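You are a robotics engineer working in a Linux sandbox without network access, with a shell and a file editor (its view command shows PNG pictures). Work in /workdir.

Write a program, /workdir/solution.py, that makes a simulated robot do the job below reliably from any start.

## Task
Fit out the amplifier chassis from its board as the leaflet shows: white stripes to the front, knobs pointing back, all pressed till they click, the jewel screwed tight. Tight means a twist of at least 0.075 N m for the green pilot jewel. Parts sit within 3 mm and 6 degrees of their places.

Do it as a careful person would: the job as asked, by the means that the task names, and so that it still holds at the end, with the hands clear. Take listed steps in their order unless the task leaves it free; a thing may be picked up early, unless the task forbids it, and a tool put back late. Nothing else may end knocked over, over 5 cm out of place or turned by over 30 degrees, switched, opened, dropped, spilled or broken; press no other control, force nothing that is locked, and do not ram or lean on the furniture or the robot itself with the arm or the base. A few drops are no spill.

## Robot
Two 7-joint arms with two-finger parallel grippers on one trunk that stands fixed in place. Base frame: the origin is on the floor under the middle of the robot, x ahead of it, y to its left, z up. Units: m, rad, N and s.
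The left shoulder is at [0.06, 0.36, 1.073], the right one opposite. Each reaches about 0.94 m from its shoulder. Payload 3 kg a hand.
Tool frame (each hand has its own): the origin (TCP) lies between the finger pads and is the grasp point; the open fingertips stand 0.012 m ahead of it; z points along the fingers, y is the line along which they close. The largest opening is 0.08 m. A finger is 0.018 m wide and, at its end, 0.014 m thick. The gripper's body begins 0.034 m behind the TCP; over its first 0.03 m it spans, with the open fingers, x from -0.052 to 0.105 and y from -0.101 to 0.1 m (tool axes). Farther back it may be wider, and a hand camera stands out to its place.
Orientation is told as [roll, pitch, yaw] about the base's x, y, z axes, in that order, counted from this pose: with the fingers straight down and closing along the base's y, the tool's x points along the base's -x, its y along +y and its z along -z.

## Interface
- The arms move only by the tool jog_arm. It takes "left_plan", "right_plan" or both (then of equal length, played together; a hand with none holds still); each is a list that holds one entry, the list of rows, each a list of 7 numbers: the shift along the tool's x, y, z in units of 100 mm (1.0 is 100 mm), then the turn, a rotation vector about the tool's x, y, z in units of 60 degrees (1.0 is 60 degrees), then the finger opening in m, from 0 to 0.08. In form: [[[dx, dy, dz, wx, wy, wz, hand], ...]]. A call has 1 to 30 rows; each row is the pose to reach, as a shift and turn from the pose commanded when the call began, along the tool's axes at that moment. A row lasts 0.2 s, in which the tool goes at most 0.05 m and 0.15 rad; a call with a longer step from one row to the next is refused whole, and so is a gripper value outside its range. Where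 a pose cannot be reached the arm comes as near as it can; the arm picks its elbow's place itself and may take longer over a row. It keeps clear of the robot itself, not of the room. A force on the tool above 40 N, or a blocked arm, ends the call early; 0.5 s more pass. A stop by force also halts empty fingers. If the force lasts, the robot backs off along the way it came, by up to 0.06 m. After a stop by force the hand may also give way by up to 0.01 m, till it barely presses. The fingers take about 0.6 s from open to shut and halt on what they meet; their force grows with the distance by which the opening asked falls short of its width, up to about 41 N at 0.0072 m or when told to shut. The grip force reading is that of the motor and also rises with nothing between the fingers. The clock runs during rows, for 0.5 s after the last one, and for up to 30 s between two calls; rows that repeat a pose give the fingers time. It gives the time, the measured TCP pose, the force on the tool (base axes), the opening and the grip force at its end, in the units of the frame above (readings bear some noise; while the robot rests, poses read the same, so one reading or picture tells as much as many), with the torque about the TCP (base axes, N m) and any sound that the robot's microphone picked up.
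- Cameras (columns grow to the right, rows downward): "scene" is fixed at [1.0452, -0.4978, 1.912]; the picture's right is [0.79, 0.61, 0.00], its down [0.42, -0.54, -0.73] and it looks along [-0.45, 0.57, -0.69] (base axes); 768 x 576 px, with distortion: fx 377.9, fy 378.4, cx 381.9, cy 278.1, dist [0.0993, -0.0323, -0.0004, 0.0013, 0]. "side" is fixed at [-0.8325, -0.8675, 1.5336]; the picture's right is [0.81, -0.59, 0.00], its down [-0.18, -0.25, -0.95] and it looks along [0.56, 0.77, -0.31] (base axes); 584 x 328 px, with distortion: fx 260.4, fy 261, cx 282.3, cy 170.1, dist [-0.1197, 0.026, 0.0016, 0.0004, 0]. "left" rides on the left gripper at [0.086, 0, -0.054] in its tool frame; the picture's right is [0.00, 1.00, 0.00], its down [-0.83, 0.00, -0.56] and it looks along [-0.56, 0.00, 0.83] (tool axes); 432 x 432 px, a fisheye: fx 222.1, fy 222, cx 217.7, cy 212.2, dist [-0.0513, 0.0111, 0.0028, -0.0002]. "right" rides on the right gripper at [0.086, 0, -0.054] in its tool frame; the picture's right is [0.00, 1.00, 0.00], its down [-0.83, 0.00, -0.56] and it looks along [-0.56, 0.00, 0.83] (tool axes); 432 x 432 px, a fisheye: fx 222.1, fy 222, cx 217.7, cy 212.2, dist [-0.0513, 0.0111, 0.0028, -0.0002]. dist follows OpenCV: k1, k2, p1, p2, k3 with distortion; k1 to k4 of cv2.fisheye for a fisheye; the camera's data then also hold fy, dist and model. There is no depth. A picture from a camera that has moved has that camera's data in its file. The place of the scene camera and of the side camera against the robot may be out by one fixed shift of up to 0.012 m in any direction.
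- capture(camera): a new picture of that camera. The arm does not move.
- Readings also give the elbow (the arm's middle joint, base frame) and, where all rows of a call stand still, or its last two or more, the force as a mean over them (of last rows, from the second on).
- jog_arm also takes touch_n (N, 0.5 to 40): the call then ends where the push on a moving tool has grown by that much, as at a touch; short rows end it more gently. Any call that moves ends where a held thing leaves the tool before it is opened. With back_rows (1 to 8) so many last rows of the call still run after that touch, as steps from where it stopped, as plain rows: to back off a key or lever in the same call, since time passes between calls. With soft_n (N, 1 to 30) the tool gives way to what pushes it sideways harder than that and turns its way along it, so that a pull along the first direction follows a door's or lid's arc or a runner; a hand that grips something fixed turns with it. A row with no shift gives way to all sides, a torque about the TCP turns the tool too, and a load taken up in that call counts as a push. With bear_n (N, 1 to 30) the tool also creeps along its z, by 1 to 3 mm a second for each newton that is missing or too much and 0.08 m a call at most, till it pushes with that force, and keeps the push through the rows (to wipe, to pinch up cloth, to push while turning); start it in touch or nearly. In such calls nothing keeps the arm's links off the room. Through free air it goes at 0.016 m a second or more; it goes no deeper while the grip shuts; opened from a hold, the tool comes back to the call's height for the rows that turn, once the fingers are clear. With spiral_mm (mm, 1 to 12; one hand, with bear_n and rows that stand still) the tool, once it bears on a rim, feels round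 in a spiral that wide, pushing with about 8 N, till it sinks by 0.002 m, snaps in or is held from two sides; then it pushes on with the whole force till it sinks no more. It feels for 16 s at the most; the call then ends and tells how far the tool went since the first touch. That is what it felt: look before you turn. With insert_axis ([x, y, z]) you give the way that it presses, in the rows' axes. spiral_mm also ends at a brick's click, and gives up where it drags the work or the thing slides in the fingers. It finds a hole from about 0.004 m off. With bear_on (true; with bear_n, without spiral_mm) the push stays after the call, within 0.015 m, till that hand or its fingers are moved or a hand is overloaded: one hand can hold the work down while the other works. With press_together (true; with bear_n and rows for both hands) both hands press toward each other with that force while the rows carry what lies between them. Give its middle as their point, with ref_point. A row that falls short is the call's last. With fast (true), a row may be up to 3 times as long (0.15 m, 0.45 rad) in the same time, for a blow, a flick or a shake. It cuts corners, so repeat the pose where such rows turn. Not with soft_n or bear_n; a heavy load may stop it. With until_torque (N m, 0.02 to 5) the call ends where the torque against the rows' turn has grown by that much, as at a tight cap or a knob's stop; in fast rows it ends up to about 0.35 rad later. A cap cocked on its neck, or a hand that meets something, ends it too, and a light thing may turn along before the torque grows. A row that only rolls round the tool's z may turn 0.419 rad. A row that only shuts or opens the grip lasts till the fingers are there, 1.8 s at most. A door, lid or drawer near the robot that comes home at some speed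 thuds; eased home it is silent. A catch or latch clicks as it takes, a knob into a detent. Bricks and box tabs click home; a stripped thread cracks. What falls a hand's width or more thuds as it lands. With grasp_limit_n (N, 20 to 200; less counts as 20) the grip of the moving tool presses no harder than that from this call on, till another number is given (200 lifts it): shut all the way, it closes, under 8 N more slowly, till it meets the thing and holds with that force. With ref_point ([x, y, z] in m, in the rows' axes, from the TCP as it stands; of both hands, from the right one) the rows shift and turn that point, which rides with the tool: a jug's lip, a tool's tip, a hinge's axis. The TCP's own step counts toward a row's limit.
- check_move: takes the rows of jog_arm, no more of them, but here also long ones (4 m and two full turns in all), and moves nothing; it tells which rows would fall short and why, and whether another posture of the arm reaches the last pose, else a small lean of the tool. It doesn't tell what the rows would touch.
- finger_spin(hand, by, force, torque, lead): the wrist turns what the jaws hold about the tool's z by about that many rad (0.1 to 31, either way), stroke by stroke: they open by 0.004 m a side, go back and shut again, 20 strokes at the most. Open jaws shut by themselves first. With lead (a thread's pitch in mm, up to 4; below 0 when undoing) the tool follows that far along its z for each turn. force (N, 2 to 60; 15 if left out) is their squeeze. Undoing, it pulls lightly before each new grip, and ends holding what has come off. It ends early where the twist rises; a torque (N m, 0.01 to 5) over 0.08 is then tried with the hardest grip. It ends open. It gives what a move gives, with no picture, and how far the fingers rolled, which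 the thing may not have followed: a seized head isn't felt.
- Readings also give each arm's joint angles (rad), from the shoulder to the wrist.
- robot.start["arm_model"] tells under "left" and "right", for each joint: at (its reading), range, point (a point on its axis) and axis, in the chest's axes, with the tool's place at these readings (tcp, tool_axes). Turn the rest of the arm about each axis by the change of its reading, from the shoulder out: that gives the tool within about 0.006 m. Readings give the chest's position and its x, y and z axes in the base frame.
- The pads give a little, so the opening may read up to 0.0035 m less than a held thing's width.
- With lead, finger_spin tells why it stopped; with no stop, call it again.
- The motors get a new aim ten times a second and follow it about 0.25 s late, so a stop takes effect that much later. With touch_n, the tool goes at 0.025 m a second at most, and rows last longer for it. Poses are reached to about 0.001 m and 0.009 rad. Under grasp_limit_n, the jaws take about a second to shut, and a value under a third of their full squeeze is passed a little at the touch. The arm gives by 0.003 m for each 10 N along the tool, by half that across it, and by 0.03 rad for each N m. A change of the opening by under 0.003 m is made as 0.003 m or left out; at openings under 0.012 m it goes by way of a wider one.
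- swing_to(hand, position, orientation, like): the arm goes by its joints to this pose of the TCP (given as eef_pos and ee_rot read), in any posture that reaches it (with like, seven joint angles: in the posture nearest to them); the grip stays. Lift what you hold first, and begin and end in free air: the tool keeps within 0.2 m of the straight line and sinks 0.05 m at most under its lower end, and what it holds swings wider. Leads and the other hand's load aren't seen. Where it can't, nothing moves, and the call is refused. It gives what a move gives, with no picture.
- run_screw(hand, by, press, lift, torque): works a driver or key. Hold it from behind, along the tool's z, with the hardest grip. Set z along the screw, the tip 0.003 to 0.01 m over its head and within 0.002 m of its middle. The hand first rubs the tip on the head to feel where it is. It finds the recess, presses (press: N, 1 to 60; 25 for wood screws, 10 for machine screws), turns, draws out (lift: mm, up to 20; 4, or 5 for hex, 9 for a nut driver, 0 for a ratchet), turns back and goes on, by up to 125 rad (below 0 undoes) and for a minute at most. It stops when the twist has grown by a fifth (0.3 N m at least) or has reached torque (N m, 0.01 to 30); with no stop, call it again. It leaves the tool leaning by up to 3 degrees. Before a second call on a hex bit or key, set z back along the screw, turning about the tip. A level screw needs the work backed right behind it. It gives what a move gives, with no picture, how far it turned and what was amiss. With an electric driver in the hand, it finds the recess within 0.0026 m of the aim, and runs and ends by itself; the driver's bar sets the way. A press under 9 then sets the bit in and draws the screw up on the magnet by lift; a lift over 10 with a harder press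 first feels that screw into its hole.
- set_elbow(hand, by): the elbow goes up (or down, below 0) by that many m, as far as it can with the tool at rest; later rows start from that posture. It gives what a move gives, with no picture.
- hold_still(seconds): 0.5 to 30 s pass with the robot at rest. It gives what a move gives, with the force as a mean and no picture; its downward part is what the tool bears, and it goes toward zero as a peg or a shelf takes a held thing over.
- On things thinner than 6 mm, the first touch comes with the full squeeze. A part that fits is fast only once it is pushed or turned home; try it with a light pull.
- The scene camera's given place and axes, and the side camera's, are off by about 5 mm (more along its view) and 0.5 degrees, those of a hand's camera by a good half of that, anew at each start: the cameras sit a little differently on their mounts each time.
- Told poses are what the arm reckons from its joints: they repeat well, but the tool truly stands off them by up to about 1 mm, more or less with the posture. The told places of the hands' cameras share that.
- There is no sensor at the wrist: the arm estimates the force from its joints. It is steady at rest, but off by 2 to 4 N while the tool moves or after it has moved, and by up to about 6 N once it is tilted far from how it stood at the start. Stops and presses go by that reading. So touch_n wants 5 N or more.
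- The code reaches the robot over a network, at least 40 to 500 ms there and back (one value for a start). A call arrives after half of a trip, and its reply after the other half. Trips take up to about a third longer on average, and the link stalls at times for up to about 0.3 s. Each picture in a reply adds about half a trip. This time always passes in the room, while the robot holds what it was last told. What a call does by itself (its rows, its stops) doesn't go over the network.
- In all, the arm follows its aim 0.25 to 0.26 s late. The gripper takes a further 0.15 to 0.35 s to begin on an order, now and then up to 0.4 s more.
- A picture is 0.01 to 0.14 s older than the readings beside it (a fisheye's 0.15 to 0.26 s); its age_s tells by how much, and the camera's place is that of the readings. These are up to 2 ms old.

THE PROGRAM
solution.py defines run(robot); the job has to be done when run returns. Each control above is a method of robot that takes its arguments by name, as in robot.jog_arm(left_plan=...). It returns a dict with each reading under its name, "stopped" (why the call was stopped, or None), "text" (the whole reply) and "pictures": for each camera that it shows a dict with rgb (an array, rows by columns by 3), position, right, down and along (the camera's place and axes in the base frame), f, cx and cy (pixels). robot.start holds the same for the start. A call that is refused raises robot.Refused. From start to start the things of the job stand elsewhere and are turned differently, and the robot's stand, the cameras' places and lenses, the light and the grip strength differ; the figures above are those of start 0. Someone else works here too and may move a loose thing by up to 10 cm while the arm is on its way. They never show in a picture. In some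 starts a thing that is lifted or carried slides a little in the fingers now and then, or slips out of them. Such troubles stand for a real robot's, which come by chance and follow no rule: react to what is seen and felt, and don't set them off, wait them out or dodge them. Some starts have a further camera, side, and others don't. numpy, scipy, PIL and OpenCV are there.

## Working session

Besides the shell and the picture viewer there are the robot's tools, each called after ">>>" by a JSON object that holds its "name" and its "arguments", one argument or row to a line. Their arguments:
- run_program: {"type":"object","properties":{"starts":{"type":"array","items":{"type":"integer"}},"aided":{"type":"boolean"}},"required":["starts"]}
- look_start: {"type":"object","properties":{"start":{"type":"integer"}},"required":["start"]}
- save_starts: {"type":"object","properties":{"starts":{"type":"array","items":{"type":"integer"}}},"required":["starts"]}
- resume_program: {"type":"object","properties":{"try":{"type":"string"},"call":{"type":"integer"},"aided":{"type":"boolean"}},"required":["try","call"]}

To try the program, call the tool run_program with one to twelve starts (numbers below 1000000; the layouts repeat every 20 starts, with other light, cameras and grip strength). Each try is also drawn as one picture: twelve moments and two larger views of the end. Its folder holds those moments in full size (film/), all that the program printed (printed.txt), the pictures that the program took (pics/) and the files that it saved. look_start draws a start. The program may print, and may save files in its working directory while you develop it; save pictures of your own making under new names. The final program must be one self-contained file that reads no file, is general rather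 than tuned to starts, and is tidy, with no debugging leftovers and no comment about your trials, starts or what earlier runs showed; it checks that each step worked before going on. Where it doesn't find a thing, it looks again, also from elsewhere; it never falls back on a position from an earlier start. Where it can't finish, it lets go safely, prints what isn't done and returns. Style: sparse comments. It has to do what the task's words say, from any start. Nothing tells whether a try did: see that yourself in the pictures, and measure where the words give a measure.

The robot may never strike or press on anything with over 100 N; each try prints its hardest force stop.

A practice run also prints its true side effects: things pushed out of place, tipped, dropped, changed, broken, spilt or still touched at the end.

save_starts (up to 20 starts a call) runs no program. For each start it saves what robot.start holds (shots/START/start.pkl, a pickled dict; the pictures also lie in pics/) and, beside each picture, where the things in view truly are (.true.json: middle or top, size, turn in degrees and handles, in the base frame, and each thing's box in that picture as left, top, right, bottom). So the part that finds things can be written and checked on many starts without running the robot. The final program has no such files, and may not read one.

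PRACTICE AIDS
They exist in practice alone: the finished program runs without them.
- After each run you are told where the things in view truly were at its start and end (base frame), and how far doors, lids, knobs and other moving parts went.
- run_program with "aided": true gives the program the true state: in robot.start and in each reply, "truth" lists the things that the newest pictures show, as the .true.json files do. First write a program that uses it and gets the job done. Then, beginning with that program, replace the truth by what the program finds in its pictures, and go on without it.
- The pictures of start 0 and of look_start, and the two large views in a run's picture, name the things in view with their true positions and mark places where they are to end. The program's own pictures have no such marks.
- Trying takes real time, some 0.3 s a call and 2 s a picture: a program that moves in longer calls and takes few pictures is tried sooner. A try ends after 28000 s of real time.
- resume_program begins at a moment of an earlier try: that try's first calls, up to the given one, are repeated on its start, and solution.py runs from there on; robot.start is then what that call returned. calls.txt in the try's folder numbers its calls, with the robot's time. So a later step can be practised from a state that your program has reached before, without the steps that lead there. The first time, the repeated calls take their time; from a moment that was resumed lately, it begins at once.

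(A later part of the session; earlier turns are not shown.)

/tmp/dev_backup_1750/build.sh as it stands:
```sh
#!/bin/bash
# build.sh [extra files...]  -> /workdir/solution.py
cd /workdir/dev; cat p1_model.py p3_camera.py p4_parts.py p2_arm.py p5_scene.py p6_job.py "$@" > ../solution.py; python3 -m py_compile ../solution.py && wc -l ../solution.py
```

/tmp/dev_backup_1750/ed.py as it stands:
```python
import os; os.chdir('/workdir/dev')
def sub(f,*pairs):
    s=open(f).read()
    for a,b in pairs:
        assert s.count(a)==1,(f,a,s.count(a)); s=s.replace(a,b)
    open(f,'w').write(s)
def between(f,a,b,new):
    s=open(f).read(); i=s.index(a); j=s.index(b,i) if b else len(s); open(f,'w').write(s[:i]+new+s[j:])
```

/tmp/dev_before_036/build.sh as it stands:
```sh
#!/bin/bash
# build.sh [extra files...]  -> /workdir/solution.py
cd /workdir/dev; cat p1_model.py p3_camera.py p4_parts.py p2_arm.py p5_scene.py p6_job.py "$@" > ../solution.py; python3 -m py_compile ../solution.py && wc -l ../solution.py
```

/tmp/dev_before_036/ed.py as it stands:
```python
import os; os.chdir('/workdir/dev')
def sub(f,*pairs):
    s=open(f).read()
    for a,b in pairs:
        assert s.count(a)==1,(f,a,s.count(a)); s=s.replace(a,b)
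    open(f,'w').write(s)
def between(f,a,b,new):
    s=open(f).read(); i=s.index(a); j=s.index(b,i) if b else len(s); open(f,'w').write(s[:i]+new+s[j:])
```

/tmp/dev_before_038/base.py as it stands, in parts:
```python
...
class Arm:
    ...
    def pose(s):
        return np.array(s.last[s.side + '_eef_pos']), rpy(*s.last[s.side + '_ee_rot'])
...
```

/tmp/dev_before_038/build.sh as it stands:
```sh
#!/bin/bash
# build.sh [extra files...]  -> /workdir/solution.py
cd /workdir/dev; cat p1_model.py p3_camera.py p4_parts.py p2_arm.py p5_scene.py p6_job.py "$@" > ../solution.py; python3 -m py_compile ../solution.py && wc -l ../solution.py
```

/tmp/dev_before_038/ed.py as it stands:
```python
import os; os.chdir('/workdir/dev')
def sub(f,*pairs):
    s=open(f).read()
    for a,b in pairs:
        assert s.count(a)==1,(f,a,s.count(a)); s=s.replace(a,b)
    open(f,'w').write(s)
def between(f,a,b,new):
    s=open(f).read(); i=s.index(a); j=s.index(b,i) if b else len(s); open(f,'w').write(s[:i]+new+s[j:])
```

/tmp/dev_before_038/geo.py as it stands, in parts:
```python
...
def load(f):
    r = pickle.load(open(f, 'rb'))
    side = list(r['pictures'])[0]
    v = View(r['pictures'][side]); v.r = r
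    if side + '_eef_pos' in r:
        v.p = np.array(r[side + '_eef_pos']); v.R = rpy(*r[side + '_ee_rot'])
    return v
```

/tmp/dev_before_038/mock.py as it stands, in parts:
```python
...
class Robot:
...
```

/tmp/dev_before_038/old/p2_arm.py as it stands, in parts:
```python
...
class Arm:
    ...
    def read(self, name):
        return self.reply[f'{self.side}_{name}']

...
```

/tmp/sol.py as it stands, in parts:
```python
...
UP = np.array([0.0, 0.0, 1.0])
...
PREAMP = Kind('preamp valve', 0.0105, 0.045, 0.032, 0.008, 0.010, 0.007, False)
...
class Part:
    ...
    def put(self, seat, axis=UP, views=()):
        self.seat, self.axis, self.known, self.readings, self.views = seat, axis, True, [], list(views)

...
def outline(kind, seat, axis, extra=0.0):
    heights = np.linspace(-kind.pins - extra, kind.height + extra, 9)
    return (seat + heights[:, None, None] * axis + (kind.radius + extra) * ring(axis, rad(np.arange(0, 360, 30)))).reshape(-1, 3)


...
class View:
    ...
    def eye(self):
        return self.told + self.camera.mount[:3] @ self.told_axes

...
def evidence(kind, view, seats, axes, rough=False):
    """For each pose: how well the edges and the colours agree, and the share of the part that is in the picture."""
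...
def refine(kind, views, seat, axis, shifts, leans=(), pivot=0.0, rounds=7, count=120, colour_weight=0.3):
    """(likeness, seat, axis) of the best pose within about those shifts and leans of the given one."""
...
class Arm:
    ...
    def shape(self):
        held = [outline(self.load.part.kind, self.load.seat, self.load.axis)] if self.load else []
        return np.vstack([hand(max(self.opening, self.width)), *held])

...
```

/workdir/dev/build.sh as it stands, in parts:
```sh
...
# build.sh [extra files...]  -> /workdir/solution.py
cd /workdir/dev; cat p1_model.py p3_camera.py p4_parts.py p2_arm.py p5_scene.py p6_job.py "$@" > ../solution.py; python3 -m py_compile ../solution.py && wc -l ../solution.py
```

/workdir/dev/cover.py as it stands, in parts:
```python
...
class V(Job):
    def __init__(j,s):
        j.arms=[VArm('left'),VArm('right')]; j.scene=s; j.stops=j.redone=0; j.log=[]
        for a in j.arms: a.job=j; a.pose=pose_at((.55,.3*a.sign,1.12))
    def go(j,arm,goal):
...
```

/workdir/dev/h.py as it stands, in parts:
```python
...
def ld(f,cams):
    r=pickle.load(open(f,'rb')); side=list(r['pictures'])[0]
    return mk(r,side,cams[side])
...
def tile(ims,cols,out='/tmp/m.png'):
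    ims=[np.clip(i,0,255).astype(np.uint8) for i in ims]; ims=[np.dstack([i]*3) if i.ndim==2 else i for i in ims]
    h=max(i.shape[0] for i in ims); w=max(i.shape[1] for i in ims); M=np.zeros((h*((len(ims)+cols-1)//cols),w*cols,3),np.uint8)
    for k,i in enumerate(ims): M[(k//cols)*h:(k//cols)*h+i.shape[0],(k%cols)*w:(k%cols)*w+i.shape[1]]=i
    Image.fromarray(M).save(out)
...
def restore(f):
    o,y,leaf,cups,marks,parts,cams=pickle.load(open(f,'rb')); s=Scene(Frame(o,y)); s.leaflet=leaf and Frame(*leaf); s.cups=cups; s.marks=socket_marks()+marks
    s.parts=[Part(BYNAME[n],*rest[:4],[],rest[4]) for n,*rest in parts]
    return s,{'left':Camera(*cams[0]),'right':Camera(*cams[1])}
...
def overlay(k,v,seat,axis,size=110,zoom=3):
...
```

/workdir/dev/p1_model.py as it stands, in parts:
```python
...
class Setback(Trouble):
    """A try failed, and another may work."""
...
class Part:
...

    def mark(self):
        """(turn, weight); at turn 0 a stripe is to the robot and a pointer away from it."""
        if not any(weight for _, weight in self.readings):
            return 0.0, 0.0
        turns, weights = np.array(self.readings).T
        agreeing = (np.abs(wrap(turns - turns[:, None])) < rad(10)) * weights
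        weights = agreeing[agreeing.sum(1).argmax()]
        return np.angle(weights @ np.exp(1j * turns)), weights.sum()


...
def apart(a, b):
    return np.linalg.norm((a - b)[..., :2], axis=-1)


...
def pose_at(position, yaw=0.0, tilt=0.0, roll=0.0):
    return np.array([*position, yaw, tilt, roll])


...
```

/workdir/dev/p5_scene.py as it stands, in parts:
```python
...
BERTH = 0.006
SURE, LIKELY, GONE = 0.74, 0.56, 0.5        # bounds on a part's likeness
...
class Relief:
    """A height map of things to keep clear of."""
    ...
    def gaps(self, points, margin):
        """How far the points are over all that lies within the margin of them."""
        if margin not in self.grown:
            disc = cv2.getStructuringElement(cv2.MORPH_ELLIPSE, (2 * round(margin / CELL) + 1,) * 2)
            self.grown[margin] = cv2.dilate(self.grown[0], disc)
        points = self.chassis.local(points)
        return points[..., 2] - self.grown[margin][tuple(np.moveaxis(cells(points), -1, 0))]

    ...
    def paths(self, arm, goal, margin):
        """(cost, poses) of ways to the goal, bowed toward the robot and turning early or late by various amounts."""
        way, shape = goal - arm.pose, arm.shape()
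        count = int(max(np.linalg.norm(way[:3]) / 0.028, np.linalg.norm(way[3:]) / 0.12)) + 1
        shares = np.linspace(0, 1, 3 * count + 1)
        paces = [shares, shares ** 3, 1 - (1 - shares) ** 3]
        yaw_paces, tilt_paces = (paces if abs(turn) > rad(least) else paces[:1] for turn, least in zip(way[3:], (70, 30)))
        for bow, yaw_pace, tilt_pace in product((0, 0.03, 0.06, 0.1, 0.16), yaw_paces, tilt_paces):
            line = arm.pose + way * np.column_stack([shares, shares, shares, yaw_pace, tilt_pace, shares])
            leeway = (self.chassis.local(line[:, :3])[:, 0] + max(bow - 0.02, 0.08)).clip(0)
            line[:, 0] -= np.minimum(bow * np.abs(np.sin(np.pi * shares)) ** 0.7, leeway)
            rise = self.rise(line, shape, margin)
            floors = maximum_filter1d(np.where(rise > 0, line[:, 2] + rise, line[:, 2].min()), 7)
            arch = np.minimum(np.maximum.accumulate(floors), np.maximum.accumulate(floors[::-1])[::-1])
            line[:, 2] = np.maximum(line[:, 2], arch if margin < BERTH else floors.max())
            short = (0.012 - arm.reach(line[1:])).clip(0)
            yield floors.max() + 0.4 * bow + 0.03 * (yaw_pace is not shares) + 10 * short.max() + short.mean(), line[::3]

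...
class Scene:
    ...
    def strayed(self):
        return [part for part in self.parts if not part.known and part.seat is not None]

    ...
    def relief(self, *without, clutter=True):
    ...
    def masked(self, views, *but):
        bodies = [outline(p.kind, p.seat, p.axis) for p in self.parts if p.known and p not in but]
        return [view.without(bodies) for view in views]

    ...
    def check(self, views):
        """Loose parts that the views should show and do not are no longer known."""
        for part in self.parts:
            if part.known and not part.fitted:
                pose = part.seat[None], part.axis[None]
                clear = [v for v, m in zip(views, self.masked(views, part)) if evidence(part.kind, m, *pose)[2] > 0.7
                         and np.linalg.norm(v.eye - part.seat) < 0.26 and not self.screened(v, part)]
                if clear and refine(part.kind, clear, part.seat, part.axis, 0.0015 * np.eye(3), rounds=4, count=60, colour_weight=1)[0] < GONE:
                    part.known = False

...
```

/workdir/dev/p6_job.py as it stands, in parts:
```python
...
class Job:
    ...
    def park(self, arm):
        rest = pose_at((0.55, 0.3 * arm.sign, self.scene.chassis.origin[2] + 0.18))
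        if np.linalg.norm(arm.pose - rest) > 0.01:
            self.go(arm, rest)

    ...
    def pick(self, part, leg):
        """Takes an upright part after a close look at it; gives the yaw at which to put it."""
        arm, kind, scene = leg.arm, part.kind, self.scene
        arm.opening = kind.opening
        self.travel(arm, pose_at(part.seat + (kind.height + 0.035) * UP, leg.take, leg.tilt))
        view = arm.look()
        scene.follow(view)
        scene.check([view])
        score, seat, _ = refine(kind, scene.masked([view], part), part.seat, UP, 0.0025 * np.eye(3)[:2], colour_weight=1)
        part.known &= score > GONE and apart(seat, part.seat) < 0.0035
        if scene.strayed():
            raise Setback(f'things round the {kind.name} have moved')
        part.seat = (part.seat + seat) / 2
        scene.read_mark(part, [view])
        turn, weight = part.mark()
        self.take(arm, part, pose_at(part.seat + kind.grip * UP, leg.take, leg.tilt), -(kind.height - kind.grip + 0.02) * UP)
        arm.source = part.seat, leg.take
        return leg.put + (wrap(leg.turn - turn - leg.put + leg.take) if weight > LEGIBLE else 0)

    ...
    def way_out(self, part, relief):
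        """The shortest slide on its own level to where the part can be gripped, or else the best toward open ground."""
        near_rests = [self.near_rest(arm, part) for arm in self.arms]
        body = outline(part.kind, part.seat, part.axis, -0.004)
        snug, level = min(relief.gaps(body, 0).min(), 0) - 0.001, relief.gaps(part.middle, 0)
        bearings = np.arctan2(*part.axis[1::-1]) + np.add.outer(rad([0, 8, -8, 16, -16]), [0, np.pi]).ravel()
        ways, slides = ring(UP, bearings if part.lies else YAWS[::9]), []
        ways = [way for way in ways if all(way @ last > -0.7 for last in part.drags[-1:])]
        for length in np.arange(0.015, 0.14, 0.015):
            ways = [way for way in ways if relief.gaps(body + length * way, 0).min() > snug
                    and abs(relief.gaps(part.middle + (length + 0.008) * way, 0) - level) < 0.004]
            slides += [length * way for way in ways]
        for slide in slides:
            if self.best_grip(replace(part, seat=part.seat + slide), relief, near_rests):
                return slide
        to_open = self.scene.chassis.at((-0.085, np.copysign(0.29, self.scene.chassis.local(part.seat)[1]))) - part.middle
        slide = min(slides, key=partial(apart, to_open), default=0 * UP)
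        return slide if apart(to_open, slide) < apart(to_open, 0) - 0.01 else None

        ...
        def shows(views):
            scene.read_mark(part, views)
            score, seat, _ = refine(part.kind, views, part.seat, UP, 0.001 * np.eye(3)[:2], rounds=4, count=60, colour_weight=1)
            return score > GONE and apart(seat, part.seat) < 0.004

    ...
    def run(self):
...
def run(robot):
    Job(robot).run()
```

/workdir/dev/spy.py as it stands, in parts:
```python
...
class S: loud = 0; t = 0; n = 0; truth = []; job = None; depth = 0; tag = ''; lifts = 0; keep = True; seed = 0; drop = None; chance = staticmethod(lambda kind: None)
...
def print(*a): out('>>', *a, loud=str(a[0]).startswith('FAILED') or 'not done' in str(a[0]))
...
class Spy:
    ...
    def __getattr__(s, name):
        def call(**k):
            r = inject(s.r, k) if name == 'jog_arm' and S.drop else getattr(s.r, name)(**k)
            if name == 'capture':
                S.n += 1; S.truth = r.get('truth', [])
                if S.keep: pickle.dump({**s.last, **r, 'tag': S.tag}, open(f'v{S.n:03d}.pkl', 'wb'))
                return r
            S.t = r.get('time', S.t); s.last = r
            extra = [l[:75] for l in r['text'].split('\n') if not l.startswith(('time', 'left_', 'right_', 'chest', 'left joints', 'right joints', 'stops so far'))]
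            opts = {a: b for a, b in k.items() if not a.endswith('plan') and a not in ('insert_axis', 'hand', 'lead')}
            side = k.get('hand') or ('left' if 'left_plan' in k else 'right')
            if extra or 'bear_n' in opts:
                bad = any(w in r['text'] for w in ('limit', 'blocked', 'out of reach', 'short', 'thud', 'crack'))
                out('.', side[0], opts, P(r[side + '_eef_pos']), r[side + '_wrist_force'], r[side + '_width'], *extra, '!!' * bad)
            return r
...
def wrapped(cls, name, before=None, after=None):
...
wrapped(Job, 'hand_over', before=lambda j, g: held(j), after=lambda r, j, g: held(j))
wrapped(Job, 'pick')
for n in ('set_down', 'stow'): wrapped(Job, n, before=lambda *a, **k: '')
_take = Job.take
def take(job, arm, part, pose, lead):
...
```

```bash
cd /workdir/dev; cat > /tmp/e9.py <<'EOF'
import sys; sys.path.insert(0,'/workdir/dev')
from ed import *
sub('p5_scene.py',("product((0, 0.03, 0.06, 0.1, 0.16), yaw_paces, tilt_paces)","product((0, 0.03, 0.06, 0.16 if tight else 0.1), yaw_paces, tilt_paces)"),
("way, shape = goal - arm.pose, arm.shape()","way, shape, tight = goal - arm.pose, arm.shape(), margin < BERTH"),
("arch if margin < BERTH else","arch if tight else"))
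EOF
python3 /tmp/e9.py; W=150 ./lg 038_start47 1074 1900 | grep -v -E "^[0-9.]+ (search|seek|lift #|lift !!|drag !!)" | head -75
```

```text
1074.2 confirm #115 (0s) power valve err [ 0.7 -0.6 -0.8] truth yaw -2 tilt 0 est -0.5 w 0.31
1074.2 >> fitted power valve
1074.2 STEP rectifier True
1074.2 plan #115 (0s) rectifier [750.5 289.2 908.7] left take/put/tilt/turn [-19. 10. 0. -0.] rest None mark -29 0.71
1079.8 take rectifier #116 [751.5 289.9 958.7][-19 0 0] err [ 0.5 -1.1 -0.8] truth yaw -30 tilt 0 est -30.3 w 1.53
1087.7 DROP at [ 748.7 173.1 1034.6] None
1091.5 >> the rectifier slipped out of the fingers; trying again
1107.6 check #119 (0s) strayed [('rectifier', 'err [-18.3 -0.3 44.9] truth yaw 248 tilt 111')]
1107.6 found rectifier [768.3 198.8 974.8] [-0.02, -0.96, -0.27] err [0.6 0.3 0.3] truth yaw 248 tilt 111
1107.6 way_out #119 (1s) [ 7.4 44.4 0. ]
1125.9 . l {'touch_n': 6} [ 768.3 186. 1003.9] [-1.0, 0.0, 1.2] 0.0 T
1128.9 . l {'bear_n': 4} [773.6 224.3 999.4] [-4.2, -2.7, 2.0] 0.0 
1144.4 check #122 (0s) strayed [('rectifier', 'err [0.6 0.3 0.3] truth yaw 247 tilt 110')]
1162.6 check #125 (0s) strayed [('rectifier', 'err [0.6 0.3 0.3] truth yaw 247 tilt 110')]
1162.6 found rectifier [767.1 198.6 975.2] [0.03, -0.95, -0.3] err [ 1. 0.5 -0.2] truth yaw 247 tilt 110
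1162.6 way_out #125 (1s) [ 7.3 29.1 0. ]
1178.9 . l {'touch_n': 6} [768.2 166.8 999.8] [-0.9, 0.2, 3.4] 0.0 T
1200.0 check #128 (0s) strayed [('rectifier', 'err [ 1. 0.5 -0.2] truth yaw 247 tilt 110')]
1200.0 found rectifier [766.6 199.4 977.7] [0.05, -0.93, -0.36] err [1.1 1.8 0.7] truth yaw 247 tilt 110
1200.0 way_out #128 (1s) [ 6.6 29.3 0. ]
1218.4 . l {'touch_n': 6} [ 767.6 187.1 1003.8] [-0.2, 1.2, 3.9] 0.0 T
1221.3 . l {'bear_n': 4} [ 776.5 223.6 1001.1] [-0.3, -1.6, 1.9] 0.0 
1239.2 check #131 (0s) strayed [('rectifier', 'err [0.1 1.8 0.7] truth yaw 248 tilt 109')]
1239.2 found rectifier [767. 199.5 978. ] [0.06, -0.94, -0.34] err [0.5 1.7 1.6] truth yaw 248 tilt 109
1239.2 way_out #131 (1s) [ 2.4 29.9 0. ]
1263.9 . l {'touch_n': 6} [ 768.9 167.1 1001. ] [-0.3, 1.1, 4.3] 0.0 T
1289.3 check #134 (0s) strayed [('rectifier', 'err [0.5 1.7 1.6] truth yaw 247 tilt 110')]
1310.5 check #137 (0s) strayed [('rectifier', 'err [0.5 1.7 1.6] truth yaw 247 tilt 110')]
1310.5 found rectifier [768. 198.5 973.7] [0.02, -0.96, -0.27] err [ 0.5 -0. -0.6] truth yaw 247 tilt 110
1310.5 way_out #137 (2s) [ 5.4 44.7 0. ]
1330.2 . l {'touch_n': 6} [ 768.1 185.9 1003.6] [0.0, -0.1, 4.2] 0.0 T
1349.9 check #140 (0s) strayed [('rectifier', 'err [ 0.5 -0. -0.6] truth yaw 248 tilt 109')]
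1349.9 found rectifier [766.4 199.5 977.5] [0.07, -0.93, -0.36] err [0.3 1.9 0.7] truth yaw 248 tilt 109
1349.9 way_out #140 (1s) [ 6.1 29.4 0. ]
1375.5 . l {'touch_n': 6} [ 767.6 186.3 1003.9] [-0.3, 1.4, 4.4] 0.0 T
1378.5 . l {'bear_n': 4} [ 775.8 223.2 1001.8] [-1.4, -0.5, 2.0] 0.0 
1401.2 check #143 (0s) strayed [('rectifier', 'err [1.3 1.9 0.7] truth yaw 247 tilt 110')]
1422.0 check #146 (0s) strayed [('rectifier', 'err [1.3 1.9 0.7] truth yaw 247 tilt 110')]
1422.0 found rectifier [766.9 198.5 976.3] [0.04, -0.95, -0.32] err [0.9 0.5 0.4] truth yaw 247 tilt 110
1422.0 way_out #146 (1s) [ 3.1 29.8 0. ]
1441.9 . l {'touch_n': 6} [ 757.8 189.1 1004. ] [0.7, 0.8, 3.3] 0.0 T
1444.9 . l {'bear_n': 4} [761.9 226.7 999.3] [0.2, 0.2, 2.4] 0.0 
1460.2 check #149 (0s) strayed [('rectifier', 'err [0.9 0.5 0.4] truth yaw 247 tilt 110')]
1460.2 found rectifier [766.5 199.6 977.6] [0.06, -0.94, -0.35] err [1. 1.8 1.1] truth yaw 247 tilt 110
1460.2 way_out #149 (1s) [ 2.4 29.9 0. ]
1478.5 . l {'touch_n': 6} [ 760.6 179. 1004. ] [-1.4, -0.1, 5.1] 0.0 T
1481.5 . l {'bear_n': 4} [ 763.6 216.3 1000.7] [-0.8, -0.5, 0.8] 0.0 
1502.2 check #152 (0s) strayed [('rectifier', 'err [1. 1.8 1.1] truth yaw 247 tilt 110')]
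1502.2 found rectifier [766.6 199.6 977.9] [0.05, -0.93, -0.35] err [1. 1.9 1.2] truth yaw 247 tilt 110
1502.2 drag #152 (0s) no
1502.2 make_room !! rectifier [766.6 199.6 977.9] [0.05, -0.93, -0.35] {}
1502.2 make_room #152 (0s) no
1502.2 >> FAILED there is no way to move the rectifier
1502.2 STEP filter can True
1502.2 plan #152 (0s) filter can [750.4 364.3 908.7] left take/put/tilt/turn [46. 20. 15. -0.] rest None mark 26 0.82
1517.3 take filter can #153 [750.9 365. 958.7][46 15 0] err [ 0.9 -0. -0.3] truth yaw 25 tilt 0 est 26.5 w 2.08
1525.0 DROP at [ 750.8 365.1 1042.5] None
1528.1 >> the filter can slipped out of the fingers; trying again
1545.2 check #156 (0s) strayed [('filter can', 'err [-1.3 -0. 83.4] truth yaw 25 tilt 0')]
1545.2 found filter can [752. 365.4 908.7] err [ 0. 0.4 -0.3] truth yaw 25 tilt 0
1545.2 plan #156 (0s) filter can [752. 365.4 908.7] left take/put/tilt/turn [45. 20. 15. -0.] rest None mark 25 0.65
1557.9 take filter can #157 [752.3 365.8 958.7][45 15 0] err [ 0.3 0.8 -0.3] truth yaw 25 tilt 0 est 26.1 w 1.89
1570.9 inspect #158 (0s) tilt 15.0 grip 50.0 err [ 1.7 -0.7 -1.4] truth yaw 1 tilt 0
1572.8 bring #158 (0s) home [ 747.6 194.5 1006.7][19 15 0] chassis [765.3 49.5 942.7] -0.11 truth [764.5 50. 943. ] 0.0
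1574.3 . l {'touch_n': 6} [ 747.9 194.1 1036.5] [-1.9, 1.0, 2.7] 0.0328 T
1575.7 . l {'touch_n': 9} [ 747.6 194.2 1036.4] [-2.7, 0.5, 3.1] 0.0328 T
1589.2 . l {'bear_n': 8, 'spiral_mm': 4} [ 738.6 201.5 1028.1] [-0.3, 2.3, 3.3] 0.0328 the left tool went since the first touch: [-0.0093, 0.0073, -0.
1589.2 inspect #159 (0s) tilt 15.0 grip 50.0 err [ 1.5 -0.4 -0.9] truth yaw 0 tilt 0
1589.2 >> the filter can did not enter its place; trying again
1589.2 put_back !!
1589.2 set_down 
1593.8 inspect #160 (0s) tilt 15.0 grip 50.0 err [ 1.4 0.8 -1. ] truth yaw 28 tilt 0
1595.7 bring #160 (0s) home [752.3 365.8 958.7][45 15 0] chassis [765.3 49.5 942.7] -0.11
1598.9 . l {'touch_n': 6} [753.4 365.5 958.3] [1.1, -1.4, 4.1] 0.0328 T
1611.4 plan #163 (1s) filter can [753.4 365.5 908.7] left take/put/tilt/turn [48. 20. 15. -0.] rest None mark 28 1.07
```

```bash
cd /workdir/runs/038_start47; python3 - <<'EOF'
import sys; sys.path.insert(0,'/workdir/dev')
from h import *
ims=[]
for n in (117,118,119):
    r=pickle.load(open(f'v{n:03d}.pkl','rb')); p=list(r['pictures'].values())[0]; ims.append(np.clip(p['rgb'][::-1,::-1]*1.2,0,255))
tile(ims,3)
EOF
cd /workdir/dev; W=150 ./lg 038_start52 1331 1560 | grep -v -E "^[0-9.]+ (search|seek|lift #|lift !!|drag !!)" | head -32
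```

```text
1331.9 . r {} [ 747.1 25.4 1029.6] [-0.3, 1.1, 0.0] 0.0338 head pan, tilt: [-0.157, 0.41] 
1331.9 confirm #127 (0s) preamp valve err [-0.4 0. -0.5] truth yaw -22 tilt 0
1331.9 >> fitted preamp valve
1331.9 STEP preamp valve True
1331.9 plan #127 (0s) preamp valve [ 824.6 -226.5 905. ] right take/put/tilt/turn [-35. -35. 0. 0.] rest None mark 0 0.00
1335.9 . r {} [ 824.3 -225.6 983.6] [-0.2, -1.5, -0.4] 0.0338 head pan, tilt: [-0.157, 0.41] 
1337.2 . r {} [ 824.1 -226.6 985. ] [0.1, -1.2, -1.7] 0.0338 head pan, tilt: [-0.157, 0.41] 
1337.2 take preamp valve #128 [ 824.8 -226.7 937. ][-35 0 0] err [-0.2 0.3 -0.5] truth yaw 0 tilt 0
1339.5 . r {'touch_n': 9} [ 824.8 -226.4 970.2] [1.8, -0.8, 0.0] 0.0338 head pan, tilt: [-0.157, 0.41] 
1342.0 . r {'touch_n': 7} [ 824.8 -226.9 936.9] [0.8, 1.3, -0.3] 0.0338 head pan, tilt: [-0.157, 0.41] 
1343.4 . r {} [ 824.8 -226.8 937.2] [0.9, 1.1, -0.6] 0.0206 head pan, tilt: [-0.157, 0.41] 
1345.3 . r {} [ 824.8 -226.9 957.2] [0.2, 0.0, -2.6] 0.0206 head pan, tilt: [-0.157, 0.41] 
1345.3 DROP at [ 756.1 -128.5 1011.8] None
1349.8 . r {} [ 756.2 -128.6 1011.8] [0.4, -0.3, -0.8] 0.0 head pan, tilt: [-0.157, 0.41] 
1349.8 >> the preamp valve slipped out of the fingers; trying again
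1353.2 . r {} [ 549.9 -299.6 1123.8] [1.2, -1.1, 0.2] 0.0 head pan, tilt: [-0.157, 0.41] 
1354.4 . r {} [ 551. -299.6 1122.6] [0.5, -0.5, -0.3] 0.0 head pan, tilt: [-0.157, 0.41] 
1355.7 . r {} [ 549.6 -300.8 1123.3] [1.0, -0.3, -1.0] 0.0 head pan, tilt: [-0.157, 0.41] 
1358.9 . r {} [ 755.9 -129.1 1047.5] [1.2, 0.1, -0.4] 0.08 head pan, tilt: [-0.157, 0.41] 
1360.2 . r {} [ 756.5 -128.1 1049.3] [0.2, -1.1, -1.5] 0.08 head pan, tilt: [-0.157, 0.41] 
1361.4 . r {} [ 756.2 -129.3 1047.7] [1.1, 1.0, -0.3] 0.08 head pan, tilt: [-0.157, 0.41] 
1364.9 . r {} [ 756.4 -129.4 1047.9] [-0.3, -1.2, -1.4] 0.08 head pan, tilt: [-0.157, 0.41] 
1366.2 . r {} [ 756.4 -128.1 1047.5] [-0.3, -1.4, -0.8] 0.08 head pan, tilt: [-0.157, 0.41] 
1369.6 . r {} [ 755.9 -127.7 1047.8] [-0.3, -0.7, -0.4] 0.08 head pan, tilt: [-0.157, 0.41] 
1370.9 . r {} [ 756.7 -128.9 1048. ] [0.0, -0.2, -1.7] 0.08 head pan, tilt: [-0.157, 0.41] 
1370.9 check #131 (0s) strayed [('preamp valve', 'err [-2.7 19.5 77.3] truth yaw 2 tilt 0')]
1370.9 found preamp valve [ 758.7 -147.7 905. ] err [-0.3 0.3 2.5] truth yaw 2 tilt 0
1370.9 plan #131 (0s) preamp valve [ 758.7 -147.7 905. ] right take/put/tilt/turn [ 80. -35. 0. 245.] rest None mark 0 0.00
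1383.8 . r {} [ 758.4 -147.6 985.3] [0.3, -1.5, -0.1] 0.0341 head pan, tilt: [-0.157, 0.41] 
1383.8 >> things round the preamp valve have moved; trying again
1388.0 . r {} [ 548.9 -298.9 1122.1] [-0.6, -1.5, -0.8] 0.0341 head pan, tilt: [-0.157, 0.41] 
1389.3 . r {} [ 549.8 -300.1 1123.1] [0.1, -1.9, -0.4] 0.0341 head pan, tilt: [-0.157, 0.41] 
```

View /tmp/m.png

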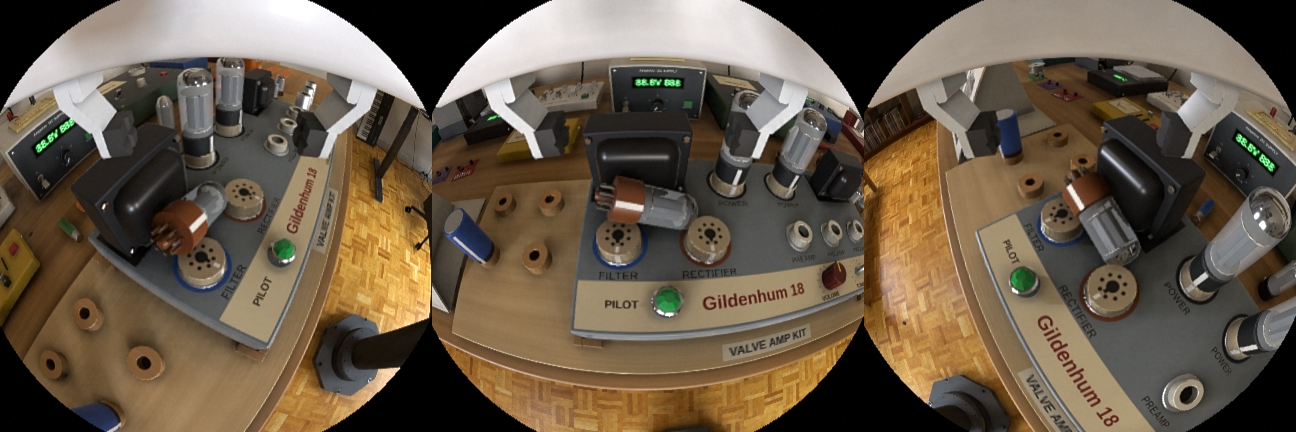

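```bash
cd /workdir/dev; F='^[0-9.]+ (search|seek|lift #|lift !!|drag !!|check|way_out)|head pan|stow|set_down|bring'; W=140 ./lg 038_start51 2877 3125 | grep -v -E "$F" | head -32; echo; W=140 ./lg 038_start52 3278 3844 | grep -v -E "$F" | head -24; echo; W=140 ./lg 038_start51 2250 2560 | grep -v -E "^[0-9.]+ (search|seek|lift #|lift !!|drag !!|check|way_out)" | head -30
```

```text
2877.5 confirm #331 (0s) shield err [-0.3 0.4 0.3] truth yaw 34 tilt 0
2877.5 >> fitted shield
2877.5 STEP shield True
2884.4 found shield [ 728. -204.5 909. ] [-0.81, 0.59, -0.03] err [-0.1 -0.3 -1. ] truth yaw 144 tilt 90
2887.8 take shield #332 [ 704. -188.4 916.4][-36 -20 8] err [-0.1 -0.3 -1. ] truth yaw 144 tilt 90
2894.1 hand_over right tilt -112 grip 28.7 bite 6.1 err [ 0.6 -0. -1. ] truth yaw 145 tilt 90
2916.2 hand_over #334 (1s) left tilt 78 grip 3.0 bite 13.6 err [-0.2 1.1 -1.4] truth yaw 9 tilt 20
2916.2 hand_over left tilt 78 grip 3.0 bite 13.6 err [-0.2 1.1 -1.4] truth yaw 9 tilt 20
2943.9 hand_over #336 (1s) right tilt 15 grip 52.0 bite 11.8 err [ 0. 1.1 -1.3] truth yaw 9 tilt 10
2953.9 inspect #337 (0s) tilt 15.0 grip 52.0 err [ 1.2 -0. -0.7] truth yaw -81 tilt 2
2958.0 . r {'touch_n': 6} [697.5 45.6 994.5] [-0.2, -0.3, -0.2] 0.0279 T
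2960.7 plan #337 (0s) shield [697.5 45.6 943.3] right take/put/tilt/turn [ 0. 35. 0. 35.] rest None mark 0 0.00
2962.4 take shield #338 [697.9 45. 995.3][0 0 0] err [-0.1 0. 0.3] truth yaw -80 tilt 0
2968.9 DROP at [ 685.3 -4.6 1050.8] thud, thud
2972.6 . r {} [ 685.3 -4.6 1050.8] [0.4, -0.2, 1.8] 0.0 heard: thud !!
2972.6 >> the shield slipped out of the fingers; trying again
3123.0 >> FAILED no shield was found
3123.0 STEP shield True

3278.1 confirm #359 (0s) shield err [-0.4 -0.1 -0. ] truth yaw 78 tilt 0
3278.1 >> fitted shield
3278.1 STEP shield True
3278.1 plan #359 (0s) shield [ 750.1 -282.1 895. ] right take/put/tilt/turn [ 0. 40. 0. 40.] rest None mark 0 0.00
3283.7 take shield #360 [ 749.8 -282.1 947. ][0 0 0] err [-0.2 -0.1 -0. ] truth yaw 0 tilt 0
3291.5 DROP at [ 749.4 -155.8 1016. ] None
3296.0 >> the shield slipped out of the fingers; trying again
3557.1 >> FAILED no shield was found
3557.1 STEP shield False
3569.0 . r {'position': [0.5495, -0.3002, 1.1234], 'orientation': [-0.002, 0.002, -0.002], 'like': [0.143, -0.157, 0.106, 1.77, 0.016, 1.527
3600.8 . l {} [ 803.8 177.2 1046.8] [-3.5, -3.4, 0.3] 0.0793 left hand out of reach, approached as far as the arm can: row 8 (row 8: joi hea
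3601.9 . l {} [ 803.2 174.8 1047. ] [-2.5, -3.9, 0.3] 0.0793 left hand out of reach, approached as far as the arm can: row 1 (row 1: joi hea
3606.2 >> the left arm was stopped on its way; trying again
3614.6 . l {'position': [0.5495, 0.3, 1.1229], 'orientation': [0.0, 0.004, 0.001], 'like': [0.201, 0.04, 0.089, 1.635, -0.003, 1.468, 0.29]}
3844.0 >> FAILED no shield was found

2288.3 . r {'touch_n': 6} [ 771.7 -146.4 928. ] [-0.1, -0.5, 0.3] 0.0 T
2291.1 . r {'bear_n': 4} [ 732.4 -152.5 927.3] [1.4, -0.1, 3.4] 0.0 
2310.7 found preamp valve [ 765.6 -150.1 905.2] [-1.0, -0.0, -0.0] err [1.1 0.9 0.2] truth yaw 8 tilt 91
2330.3 . r {'touch_n': 6} [ 743.2 -151.2 927.7] [0.3, -0.7, 1.7] 0.0 T
2333.1 . r {'bear_n': 4} [ 703.3 -150.5 927. ] [1.5, -0.1, 2.8] 0.0 
2352.8 found preamp valve [ 735.8 -150.2 904.8] [-1.0, -0.0, 0.0] err [ 1.3 0.8 -0.2] truth yaw 8 tilt 91
2375.5 . r {'touch_n': 6} [ 713.4 -149.1 927.9] [-0.3, 0.4, 1.6] 0.0 T
2378.3 . r {'bear_n': 4} [ 672.4 -149.9 927.1] [0.0, -0.8, 2.0] 0.0 
2392.8 found preamp valve [ 704.8 -151.3 903.2] [-1.0, -0.0, 0.0] err [ 0.3 1.7 -1.8] truth yaw 8 tilt 91
2414.6 . r {'touch_n': 6} [ 681.9 -151. 927.8] [-0.7, -1.1, 1.8] 0.0 T
2416.4 . r {'bear_n': 4} [ 662.9 -151. 927.6] [1.4, -0.4, 3.7] 0.0 
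2431.9 found preamp valve [ 691. -150.3 902.3] [-0.99, -0.13, 0.04] err [ 0.6 0.4 -2. ] truth yaw 8 tilt 91
2455.0 found preamp valve [ 691. -150.4 902. ] [-0.99, -0.13, 0.04] err [ 0.7 0.3 -2.2] truth yaw 8 tilt 91
2457.7 take preamp valve #265 [ 651.7 -155.6 912.6][-173 -40 -1] err [ 0.7 0.3 -2.2] truth yaw 8 tilt 91
2464.2 stow 
2464.2 hand_over left tilt 48 grip 40.1 bite 6.1 err [ 1.1 0.4 -2.8] truth yaw 7 tilt 91
2464.2 hand_over #267 (0s) left tilt 48 grip 40.1 bite 6.1 err [ 1.1 0.4 -2.8] truth yaw 7 tilt 91
2464.2 stow 
2464.2 set_down 
2467.1 . l {} [ 659.3 -203.3 944.6] [-2.1, 1.4, -0.5] 0.0186 left hand out of reach, approached as far as the arm can: row 5 (row 5: the !!
2467.9 . l {} [ 659.6 -202.9 944.7] [-2.0, 1.4, -0.6] 0.0186 left hand out of reach, approached as far as the arm can: row 1 (row 1: the !!
2469.9 >> the left arm was stopped on its way; trying again
2469.9 stow 
2469.9 hand_over left tilt 48 grip 40.1 bite 6.1 err [ 1.3 0.1 -2.3] truth yaw 8 tilt 91
2469.9 hand_over #269 (0s) left tilt 48 grip 40.1 bite 6.1 err [ 1.3 0.1 -2.3] truth yaw 8 tilt 91
2469.9 stow 
2469.9 set_down 
2472.6 . l {} [ 655.5 -192.5 937.7] [-1.2, 1.9, 0.1] 0.0186 left hand out of reach, approached as far as the arm can: row 4 (row 4: the !!
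2473.4 . l {} [ 655.3 -193.7 937.8] [-1.5, 2.8, -1.1] 0.0186 left hand out of reach, approached as far as the arm can: row 1 (row 1: the !!
2475.5 >> the left arm was stopped on its way; trying again
```

```bash
cd /workdir/dev; export OMP_NUM_THREADS=1; cat > /tmp/t6.py <<'EOF'
import sys; sys.path.insert(0,'/workdir/dev')
import mock as M, numpy as np
m=M.m; op=m.Relief.paths
def paths(s,arm,goal,margin):
    L=list(op(s,arm,goal,margin))
    if arm.load and np.linalg.norm((goal-arm.pose)[:2])>0.03:
        n=len(L)//4; k=int(np.argmin([c for c,_ in L]))
        print(f'{arm.load.part.kind.name:12s}',(arm.pose[:3]*1000).round(),(goal[:3]*1000).round(),'bow',k//n,'floors',[int(min(L[b*n:(b+1)*n],key=lambda o:o[0])[1][:-1,2].max()*1000) for b in range(4)],'cost',[round(min(c for c,_ in L[b*n:(b+1)*n]),3) for b in range(4)],'xmin',int(L[k][1][:,0].min()*1000))
    return L
m.Relief.paths=paths; m.print=lambda *a:0
r=M.Robot(); m.run(r)
EOF
./build.sh; python3 /tmp/t6.py | grep -v snap | sed 's/np.float64//g'
```

```text
1731 ../solution.py
jewel        [ 680. -225.  922.] [697.  45. 982.] bow 0 floors [986, 986, 986, 986] cost [(0.986), (0.998), (1.01), (1.026)] xmin 680
jewel        [697.  45. 970.] [697. 160. 988.] bow 0 floors [984, 984, 984, 984] cost [(0.972), (0.984), (0.996), (1.012)] xmin 697
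knob         [680. 290. 924.] [697.   0. 993.] bow 0 floors [993, 993, 993, 993] cost [(0.993), (1.005), (1.017), (1.033)] xmin 680
knob         [680. 365. 924.] [697. -60. 993.] bow 0 floors [993, 993, 993, 993] cost [(0.993), (1.005), (1.017), (1.033)] xmin 680
power valve  [ 825.  290. 1004.] [ 816.   90. 1060.] bow 3 floors [1110, 1110, 1110, 1074] cost [(1.178), (1.19), (1.202), (1.114)] xmin 720
power valve  [ 825.  365. 1004.] [ 825.  290. 1016.] bow 0 floors [1012, 1012, 1074, 1074] cost [(1.006), (1.018), (1.137), (1.153)] xmin 825
power valve  [ 825.  290. 1004.] [ 816.   20. 1060.] bow 3 floors [1141, 1141, 1110, 1059] cost [(1.315), (1.326), (1.206), (1.1)] xmin 720
rectifier    [750. 290. 984.] [ 747.  125. 1039.] bow 0 floors [1034, 1039, 1039, 1039] cost [(1.034), (1.052), (1.064), (1.08)] xmin 747
filter can   [750. 365. 984.] [ 747.  195. 1039.] bow 2 floors [1034, 1034, 1031, 1031] cost [(1.034), (1.046), (1.01), (1.026)] xmin 689
preamp valve [ 825. -172.  957.] [ 747.   25. 1015.] bow 1 floors [1053, 1024, 1016, 1016] cost [(1.053), (1.036), (1.041), (1.057)] xmin 741
preamp valve [ 825. -227.  957.] [ 747.  -30. 1015.] bow 1 floors [1053, 1011, 1016, 1016] cost [(1.097), (1.023), (1.041), (1.057)] xmin 741
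preamp valve [ 825. -282.  957.] [ 747.  -85. 1015.] bow 0 floors [1011, 1011, 1011, 1011] cost [(1.011), (1.023), (1.035), (1.051)] xmin 747
shield       [ 750. -172.  959.] [ 747.   25. 1072.] bow 0 floors [1066, 1066, 1066, 1059] cost [(1.093), (1.105), (1.117), (1.095)] xmin 747
shield       [ 750. -227.  959.] [ 747.  -30. 1072.] bow 3 floors [1066, 1066, 1066, 1061] cost [(1.067), (1.079), (1.091), (1.049)] xmin 685
shield       [ 750. -282.  959.] [ 747.  -85. 1072.] bow 3 floors [1066, 1066, 1066, 1059] cost [(1.067), (1.079), (1.091), (1.01)] xmin 685
```

```bash
cd /workdir/runs/038_start52; grep -c "head pan" ../038_start*/log.txt; grep -m2 "row 5: the" ../038_start51/log.txt | cut -c1-250; grep -m1 -o "out of reach.\{0,200\}" ../038_start51/printed.txt ../038_start51/calls.txt; ls | grep -E "^s1[23]"; python3 - <<'EOF'
import sys; sys.path.insert(0,'/workdir/dev')
from h import *
s,cams=restore('s131.pk'); v=ld('v132.pkl',cams)
p=[q for q in s.parts if q.kind is PREAMP and not q.known][0]; p.put(np.array([.7587,-.1477,.905]))
m=s.masked([v],p); print(refine(PREAMP,m,p.seat,UP,0.0025*np.eye(3)[:2],colour_weight=1), evidence(PREAMP,m[0],p.seat[None],UP[None]), evidence(PREAMP,v,p.seat[None],UP[None]))
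tile([overlay(PREAMP,v,p.seat,UP),np.clip(m[0].rgb*(0.5+0.8*m[0].valid[...,None]),0,255)[::-1,::-1]],2)
EOF
```

```text
../038_start47/log.txt:0
../038_start48/log.txt:0
../038_start49/log.txt:0
../038_start50/log.txt:0
../038_start51/log.txt:0
../038_start52/log.txt:1105
2467.1       . l {} [ 659.3 -203.3  944.6] [-2.1, 1.4, -0.5] 0.0186 left hand out of reach, approached as far as the arm can: row 5 (row 5: the !!
s120.pk
s124.pk
s131.pk
s135.pk
s139.pk
(np.float64(0.5263480720998199), array([ 0.76, -0.14,  0.91]), array([0., 0., 1.])) (array([0.33]), array([0.55]), array([0.16])) (array([0.05]), array([0.31]), array([1.]))
```

View /tmp/m.png

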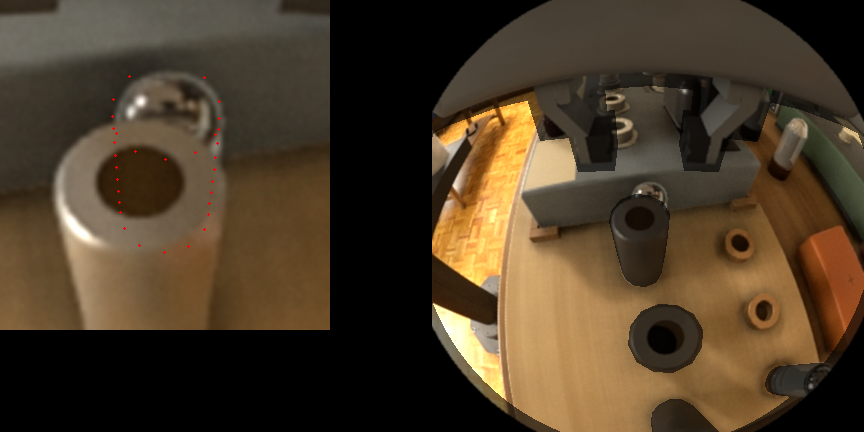

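```bash
cd /workdir/dev; cat > /tmp/e10.py <<'EOF'
import sys; sys.path.insert(0,'/workdir/dev')
from ed import *
sub('p5_scene.py',("yield floors.max() + 0.4 * bow","yield line[:, 2].max() + 0.4 * bow"))
sub('p6_job.py',("""        score, seat, _ = refine(kind, scene.masked([view], part), part.seat, UP, 0.0025 * np.eye(3)[:2], colour_weight=1)
        part.known &= score > GONE and apart(seat, part.seat) < 0.0035
        if scene.strayed():
            raise Setback(f'things round the {kind.name} have moved')
        part.seat = (part.seat + seat) / 2
""","""        alone = scene.masked([view], part)
        if part.share(*alone) > 0.4:
            score, seat, _ = refine(kind, alone, part.seat, UP, 0.0025 * np.eye(3)[:2], colour_weight=1)
            part.known &= score > GONE and apart(seat, part.seat) < 0.0035
            part.seat = (part.seat + seat) / 2
        if scene.strayed():
            raise Setback(f'things round the {kind.name} have moved')
"""),
("rest = pose_at((0.55, 0.3 * arm.sign,","rest = pose_at((0.53, 0.36 * arm.sign,"))
sub('p1_model.py',("""    def mark(self):""","""    def share(self, view):
        \"\"\"How much of it the view shows.\"\"\"
        return evidence(self.kind, view, self.seat[None], self.axis[None])[2][0]

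    def mark(self):"""))
sub('p5_scene.py',("""                pose = part.seat[None], part.axis[None]
""",""),("if evidence(part.kind, m, *pose)[2] > 0.7","if part.share(m) > 0.7"))
sub('spy.py',("wrapped(Job, 'pick')\n","wrapped(Job, 'pick')\nwrapped(Part, 'share', after=lambda r, p, v: S.tag == 'pick' and r < 0.7 and f'{p.kind.name} {r:.2f}')\n"),("'stops so far'))","'stops so far', 'head pan'))"))
sub('cover.py',("(.55,.3*a.sign,1.12)","(.53,.36*a.sign,1.12)"))
EOF
python3 /tmp/e10.py; F='^[0-9.]+ (search|seek|lift #|lift !!|drag !!|check)|head pan|stow|bring'; W=140 ./lg 038_start48 771 895 | grep -v -E "$F" | tail -n +4| head -22; echo; W=140 ./lg 038_start52 608 757 | grep -v -E "$F" | tail -n +4 | head -24
```

```text
771.7 plan #87 (0s) power valve [825. 365.6 909.6] left take/put/tilt/turn [ 92. 95. 0. 345.] rest [824.8 290.2 909.6] mark -18 0.53
777.6 take power valve #88 [824.8 365.5 979.6][92 0 0] err [-0.2 0.5 0.1] truth yaw -20 tilt 0 est -18.4 w 0.53
786.0 set_down 
786.0 DROP at [ 824.4 290.2 1016.9] None
790.0 >> the power valve slipped out of the fingers; trying again
809.2 found power valve [810.3 282.5 912. ] [-0.87, -0.49, -0.02] err [-0.4 0. -0.9] truth yaw 32 tilt 92
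809.2 way_out #91 (2s) [26.1 14.8 0. ]
828.6 . l {'touch_n': 6} [802.9 280.2 941.9] [-1.5, 1.1, 1.9] 0.0 T
831.5 . l {'bear_n': 4} [835.6 298.9 937.1] [-1.2, 0.4, 0.8] 0.0 
849.9 found power valve [810.2 283.2 910.6] [-0.9, -0.44, -0.0] err [-0.5 -0.2 -0.6] truth yaw 32 tilt 92
849.9 way_out #94 (3s) [59.1 10.4 0. ]
870.9 . l {'touch_n': 6} [803.5 281.8 983.7] [-0.7, 1.0, -0.1] 0.0 T
874.4 . l {'touch_n': 9} [804.5 281.1 941.2] [0.2, -1.0, 0.7] 0.0 T
876.3 . l {'bear_n': 4} [823.2 284.9 940.9] [-3.5, -0.8, 4.7] 0.0 
894.5 found power valve [811.5 283.4 911.6] [-0.92, -0.39, -0.03] err [-0. 0.7 -0.5] truth yaw 29 tilt 92
894.5 found rectifier [744.8 320.1 912.2] [0.72, 0.68, -0.1] err [-3.3 -1.1 -1.5] truth yaw 33 tilt 93
894.5 way_out #97 (2s) none
894.5 drag #97 (2s) no
894.5 make_room !! power valve [811.5 283.4 911.6] [-0.92, -0.39, -0.03] {}
894.5 make_room #97 (0s) no
894.5 >> FAILED there is no way to move the power valve
894.5 STEP rectifier False

615.9 found power valve [716.7 330.3 910.3] [-1.0, -0.1, -0.02] err [-0.6 0.7 -1.4] truth yaw 8 tilt 91
621.9 take power valve #52 [662.9 326. 915.2][ 5 0 -8] err [-0.6 0.7 -1.4] truth yaw 8 tilt 91 est 0.0 w 0.00
629.8 hand_over left tilt -91 grip 53.9 bite 6.2 err [-1.3 0.2 -1.3] truth yaw 8 tilt 91
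659.8 hand_over #54 (1s) right tilt 90 grip 24.0 bite 12.0 err [-0.3 -1.2 0.4] truth yaw 13 tilt 1
659.8 hand_over right tilt 90 grip 24.0 bite 12.0 err [-0.3 -1.2 0.4] truth yaw 13 tilt 1
687.5 hand_over #56 (1s) left tilt 15 grip 70.0 bite 11.8 err [-0.3 -0.5 1.8] truth yaw 13 tilt 0
687.5 set_down 
699.3 inspect #57 (0s) tilt 15.0 grip 73.0 err [ 0.6 -0.3 -1. ] truth yaw 53 tilt 0
719.6 plan #60 (1s) power valve [824.6 289.8 909. ] left take/put/tilt/turn [53. 0. 20. 0.] rest None mark 53 0.51
724.8 take power valve #61 [823.3 290.2 979. ][53 20 0] err [-0.7 -0.8 -0.5] truth yaw 53 tilt 0 est 53.3 w 1.48
733.4 DROP at [ 823.7 290.3 1060.1] None
736.9 >> the power valve slipped out of the fingers; trying again
756.9 found power valve [866. 266. 912.9] [0.75, 0.6, -0.28] err [-1.9 -1.4 -1.4] truth yaw 241 tilt 103
756.9 way_out #64 (1s) [11.7 9.4 0. ]
756.9 drag #64 (1s) no
756.9 make_room !! power valve [866. 266. 912.9] [0.75, 0.6, -0.28] {}
756.9 make_room #64 (0s) no
756.9 >> FAILED there is no way to move the power valve
756.9 STEP rectifier True
756.9 plan #64 (0s) rectifier [749.7 289.9 909. ] left take/put/tilt/turn [-14. 15. 0. 0.] rest None mark -29 0.64
```

```bash
cd /workdir/dev; cat > /tmp/e11.py <<'EOF'
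import sys; sys.path.insert(0,'/workdir/dev')
from ed import *
sub('p6_job.py',("""        body = outline(part.kind, part.seat, part.axis, -0.004)
        snug, level = min(relief.gaps(body, 0).min(), 0) - 0.001, relief.gaps(part.middle, 0)
""","""        body, level = outline(part.kind, part.seat, part.axis, -0.004), relief.gaps(part.middle, 0)
"""),(".min() > snug",".min() > -0.002"))
EOF
python3 /tmp/e11.py; python3 - <<'EOF'
import re,glob
n=0
for f in sorted(glob.glob('/workdir/runs/0[23]*_start*/log.txt')):
    L=open(f).read().split('\n'); n+=1
    for i,l in enumerate(L):
        if 'slipped' in l and not any('DROP' in x for x in L[max(0,i-4):i]):
            t=[x for x in L[:i] if re.match(r' *[\d.]+ +take ',x)][-1]; s=[x for x in L[max(0,i-3):i] if ' . ' in x]
            fo=[x for x in L[i:i+25] if ' found ' in x]
            print(f[14:17],f[23:25],' '.join(t.split())[:62],'|',' '.join(s[-1].split())[:52] if s else '', '|',' '.join(fo[0].split()[2:])[:62] if fo else '')
print(n)
EOF
```

```text
027 25 687.0 take power valve #90 [817.4 287.4 978.9][-55 20 0] err [ | 695.0 . l {} [ 816.9 287.1 1074.5] [-1.6, -1.5, 0.7] | power valve [818.7 285.7 908.9] [0.0, 0.0, 1.0] err [-0.3 -0.3
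027 25 1238.3 take shield #149 [ 751.7 -285.4 946.9][0 0 0] err [-1.3 | 1245.8 . r {} [ 751.5 -276.8 1066.8] [0.0, -1.8, 0.4 | shield [ 754. -258.3 906.4] [0.83, 0.55, 0.06] err [-0.3 -0.1 
027 28 959.4 take filter can #95 [750.8 289.2 959.6][-50 0 0] err [-0 | 966.7 . l {} [750.5 289.2 985.1] [-0.3, 0.9, 0.0] 0. | filter can [750.7 288.1 909.6] [0.0, 0.0, 1.0] err [-0.3 0.1 0
027 30 1001.0 take shield #101 [ 749.7 -227. 947.6][-40 0 0] err [-0. | 1009.3 . r {} [ 749. -175.5 1067.7] [0.6, -1.6, -0.2 | shield [ 699.4 -184.1 909.8] [0.71, 0.7, -0.02] err [-0.5 -0.4
036 43 1024.8 take filter can #94 [648.1 257.1 910.4][-2 0 1] err [ 2 | 1118.6 . l {'bear_n': 8, 'spiral_mm': 4} [752.3 295. | filter can [782.1 316.4 910.5] [0.33, -0.94, -0.01] err [ 0.4 
42
```

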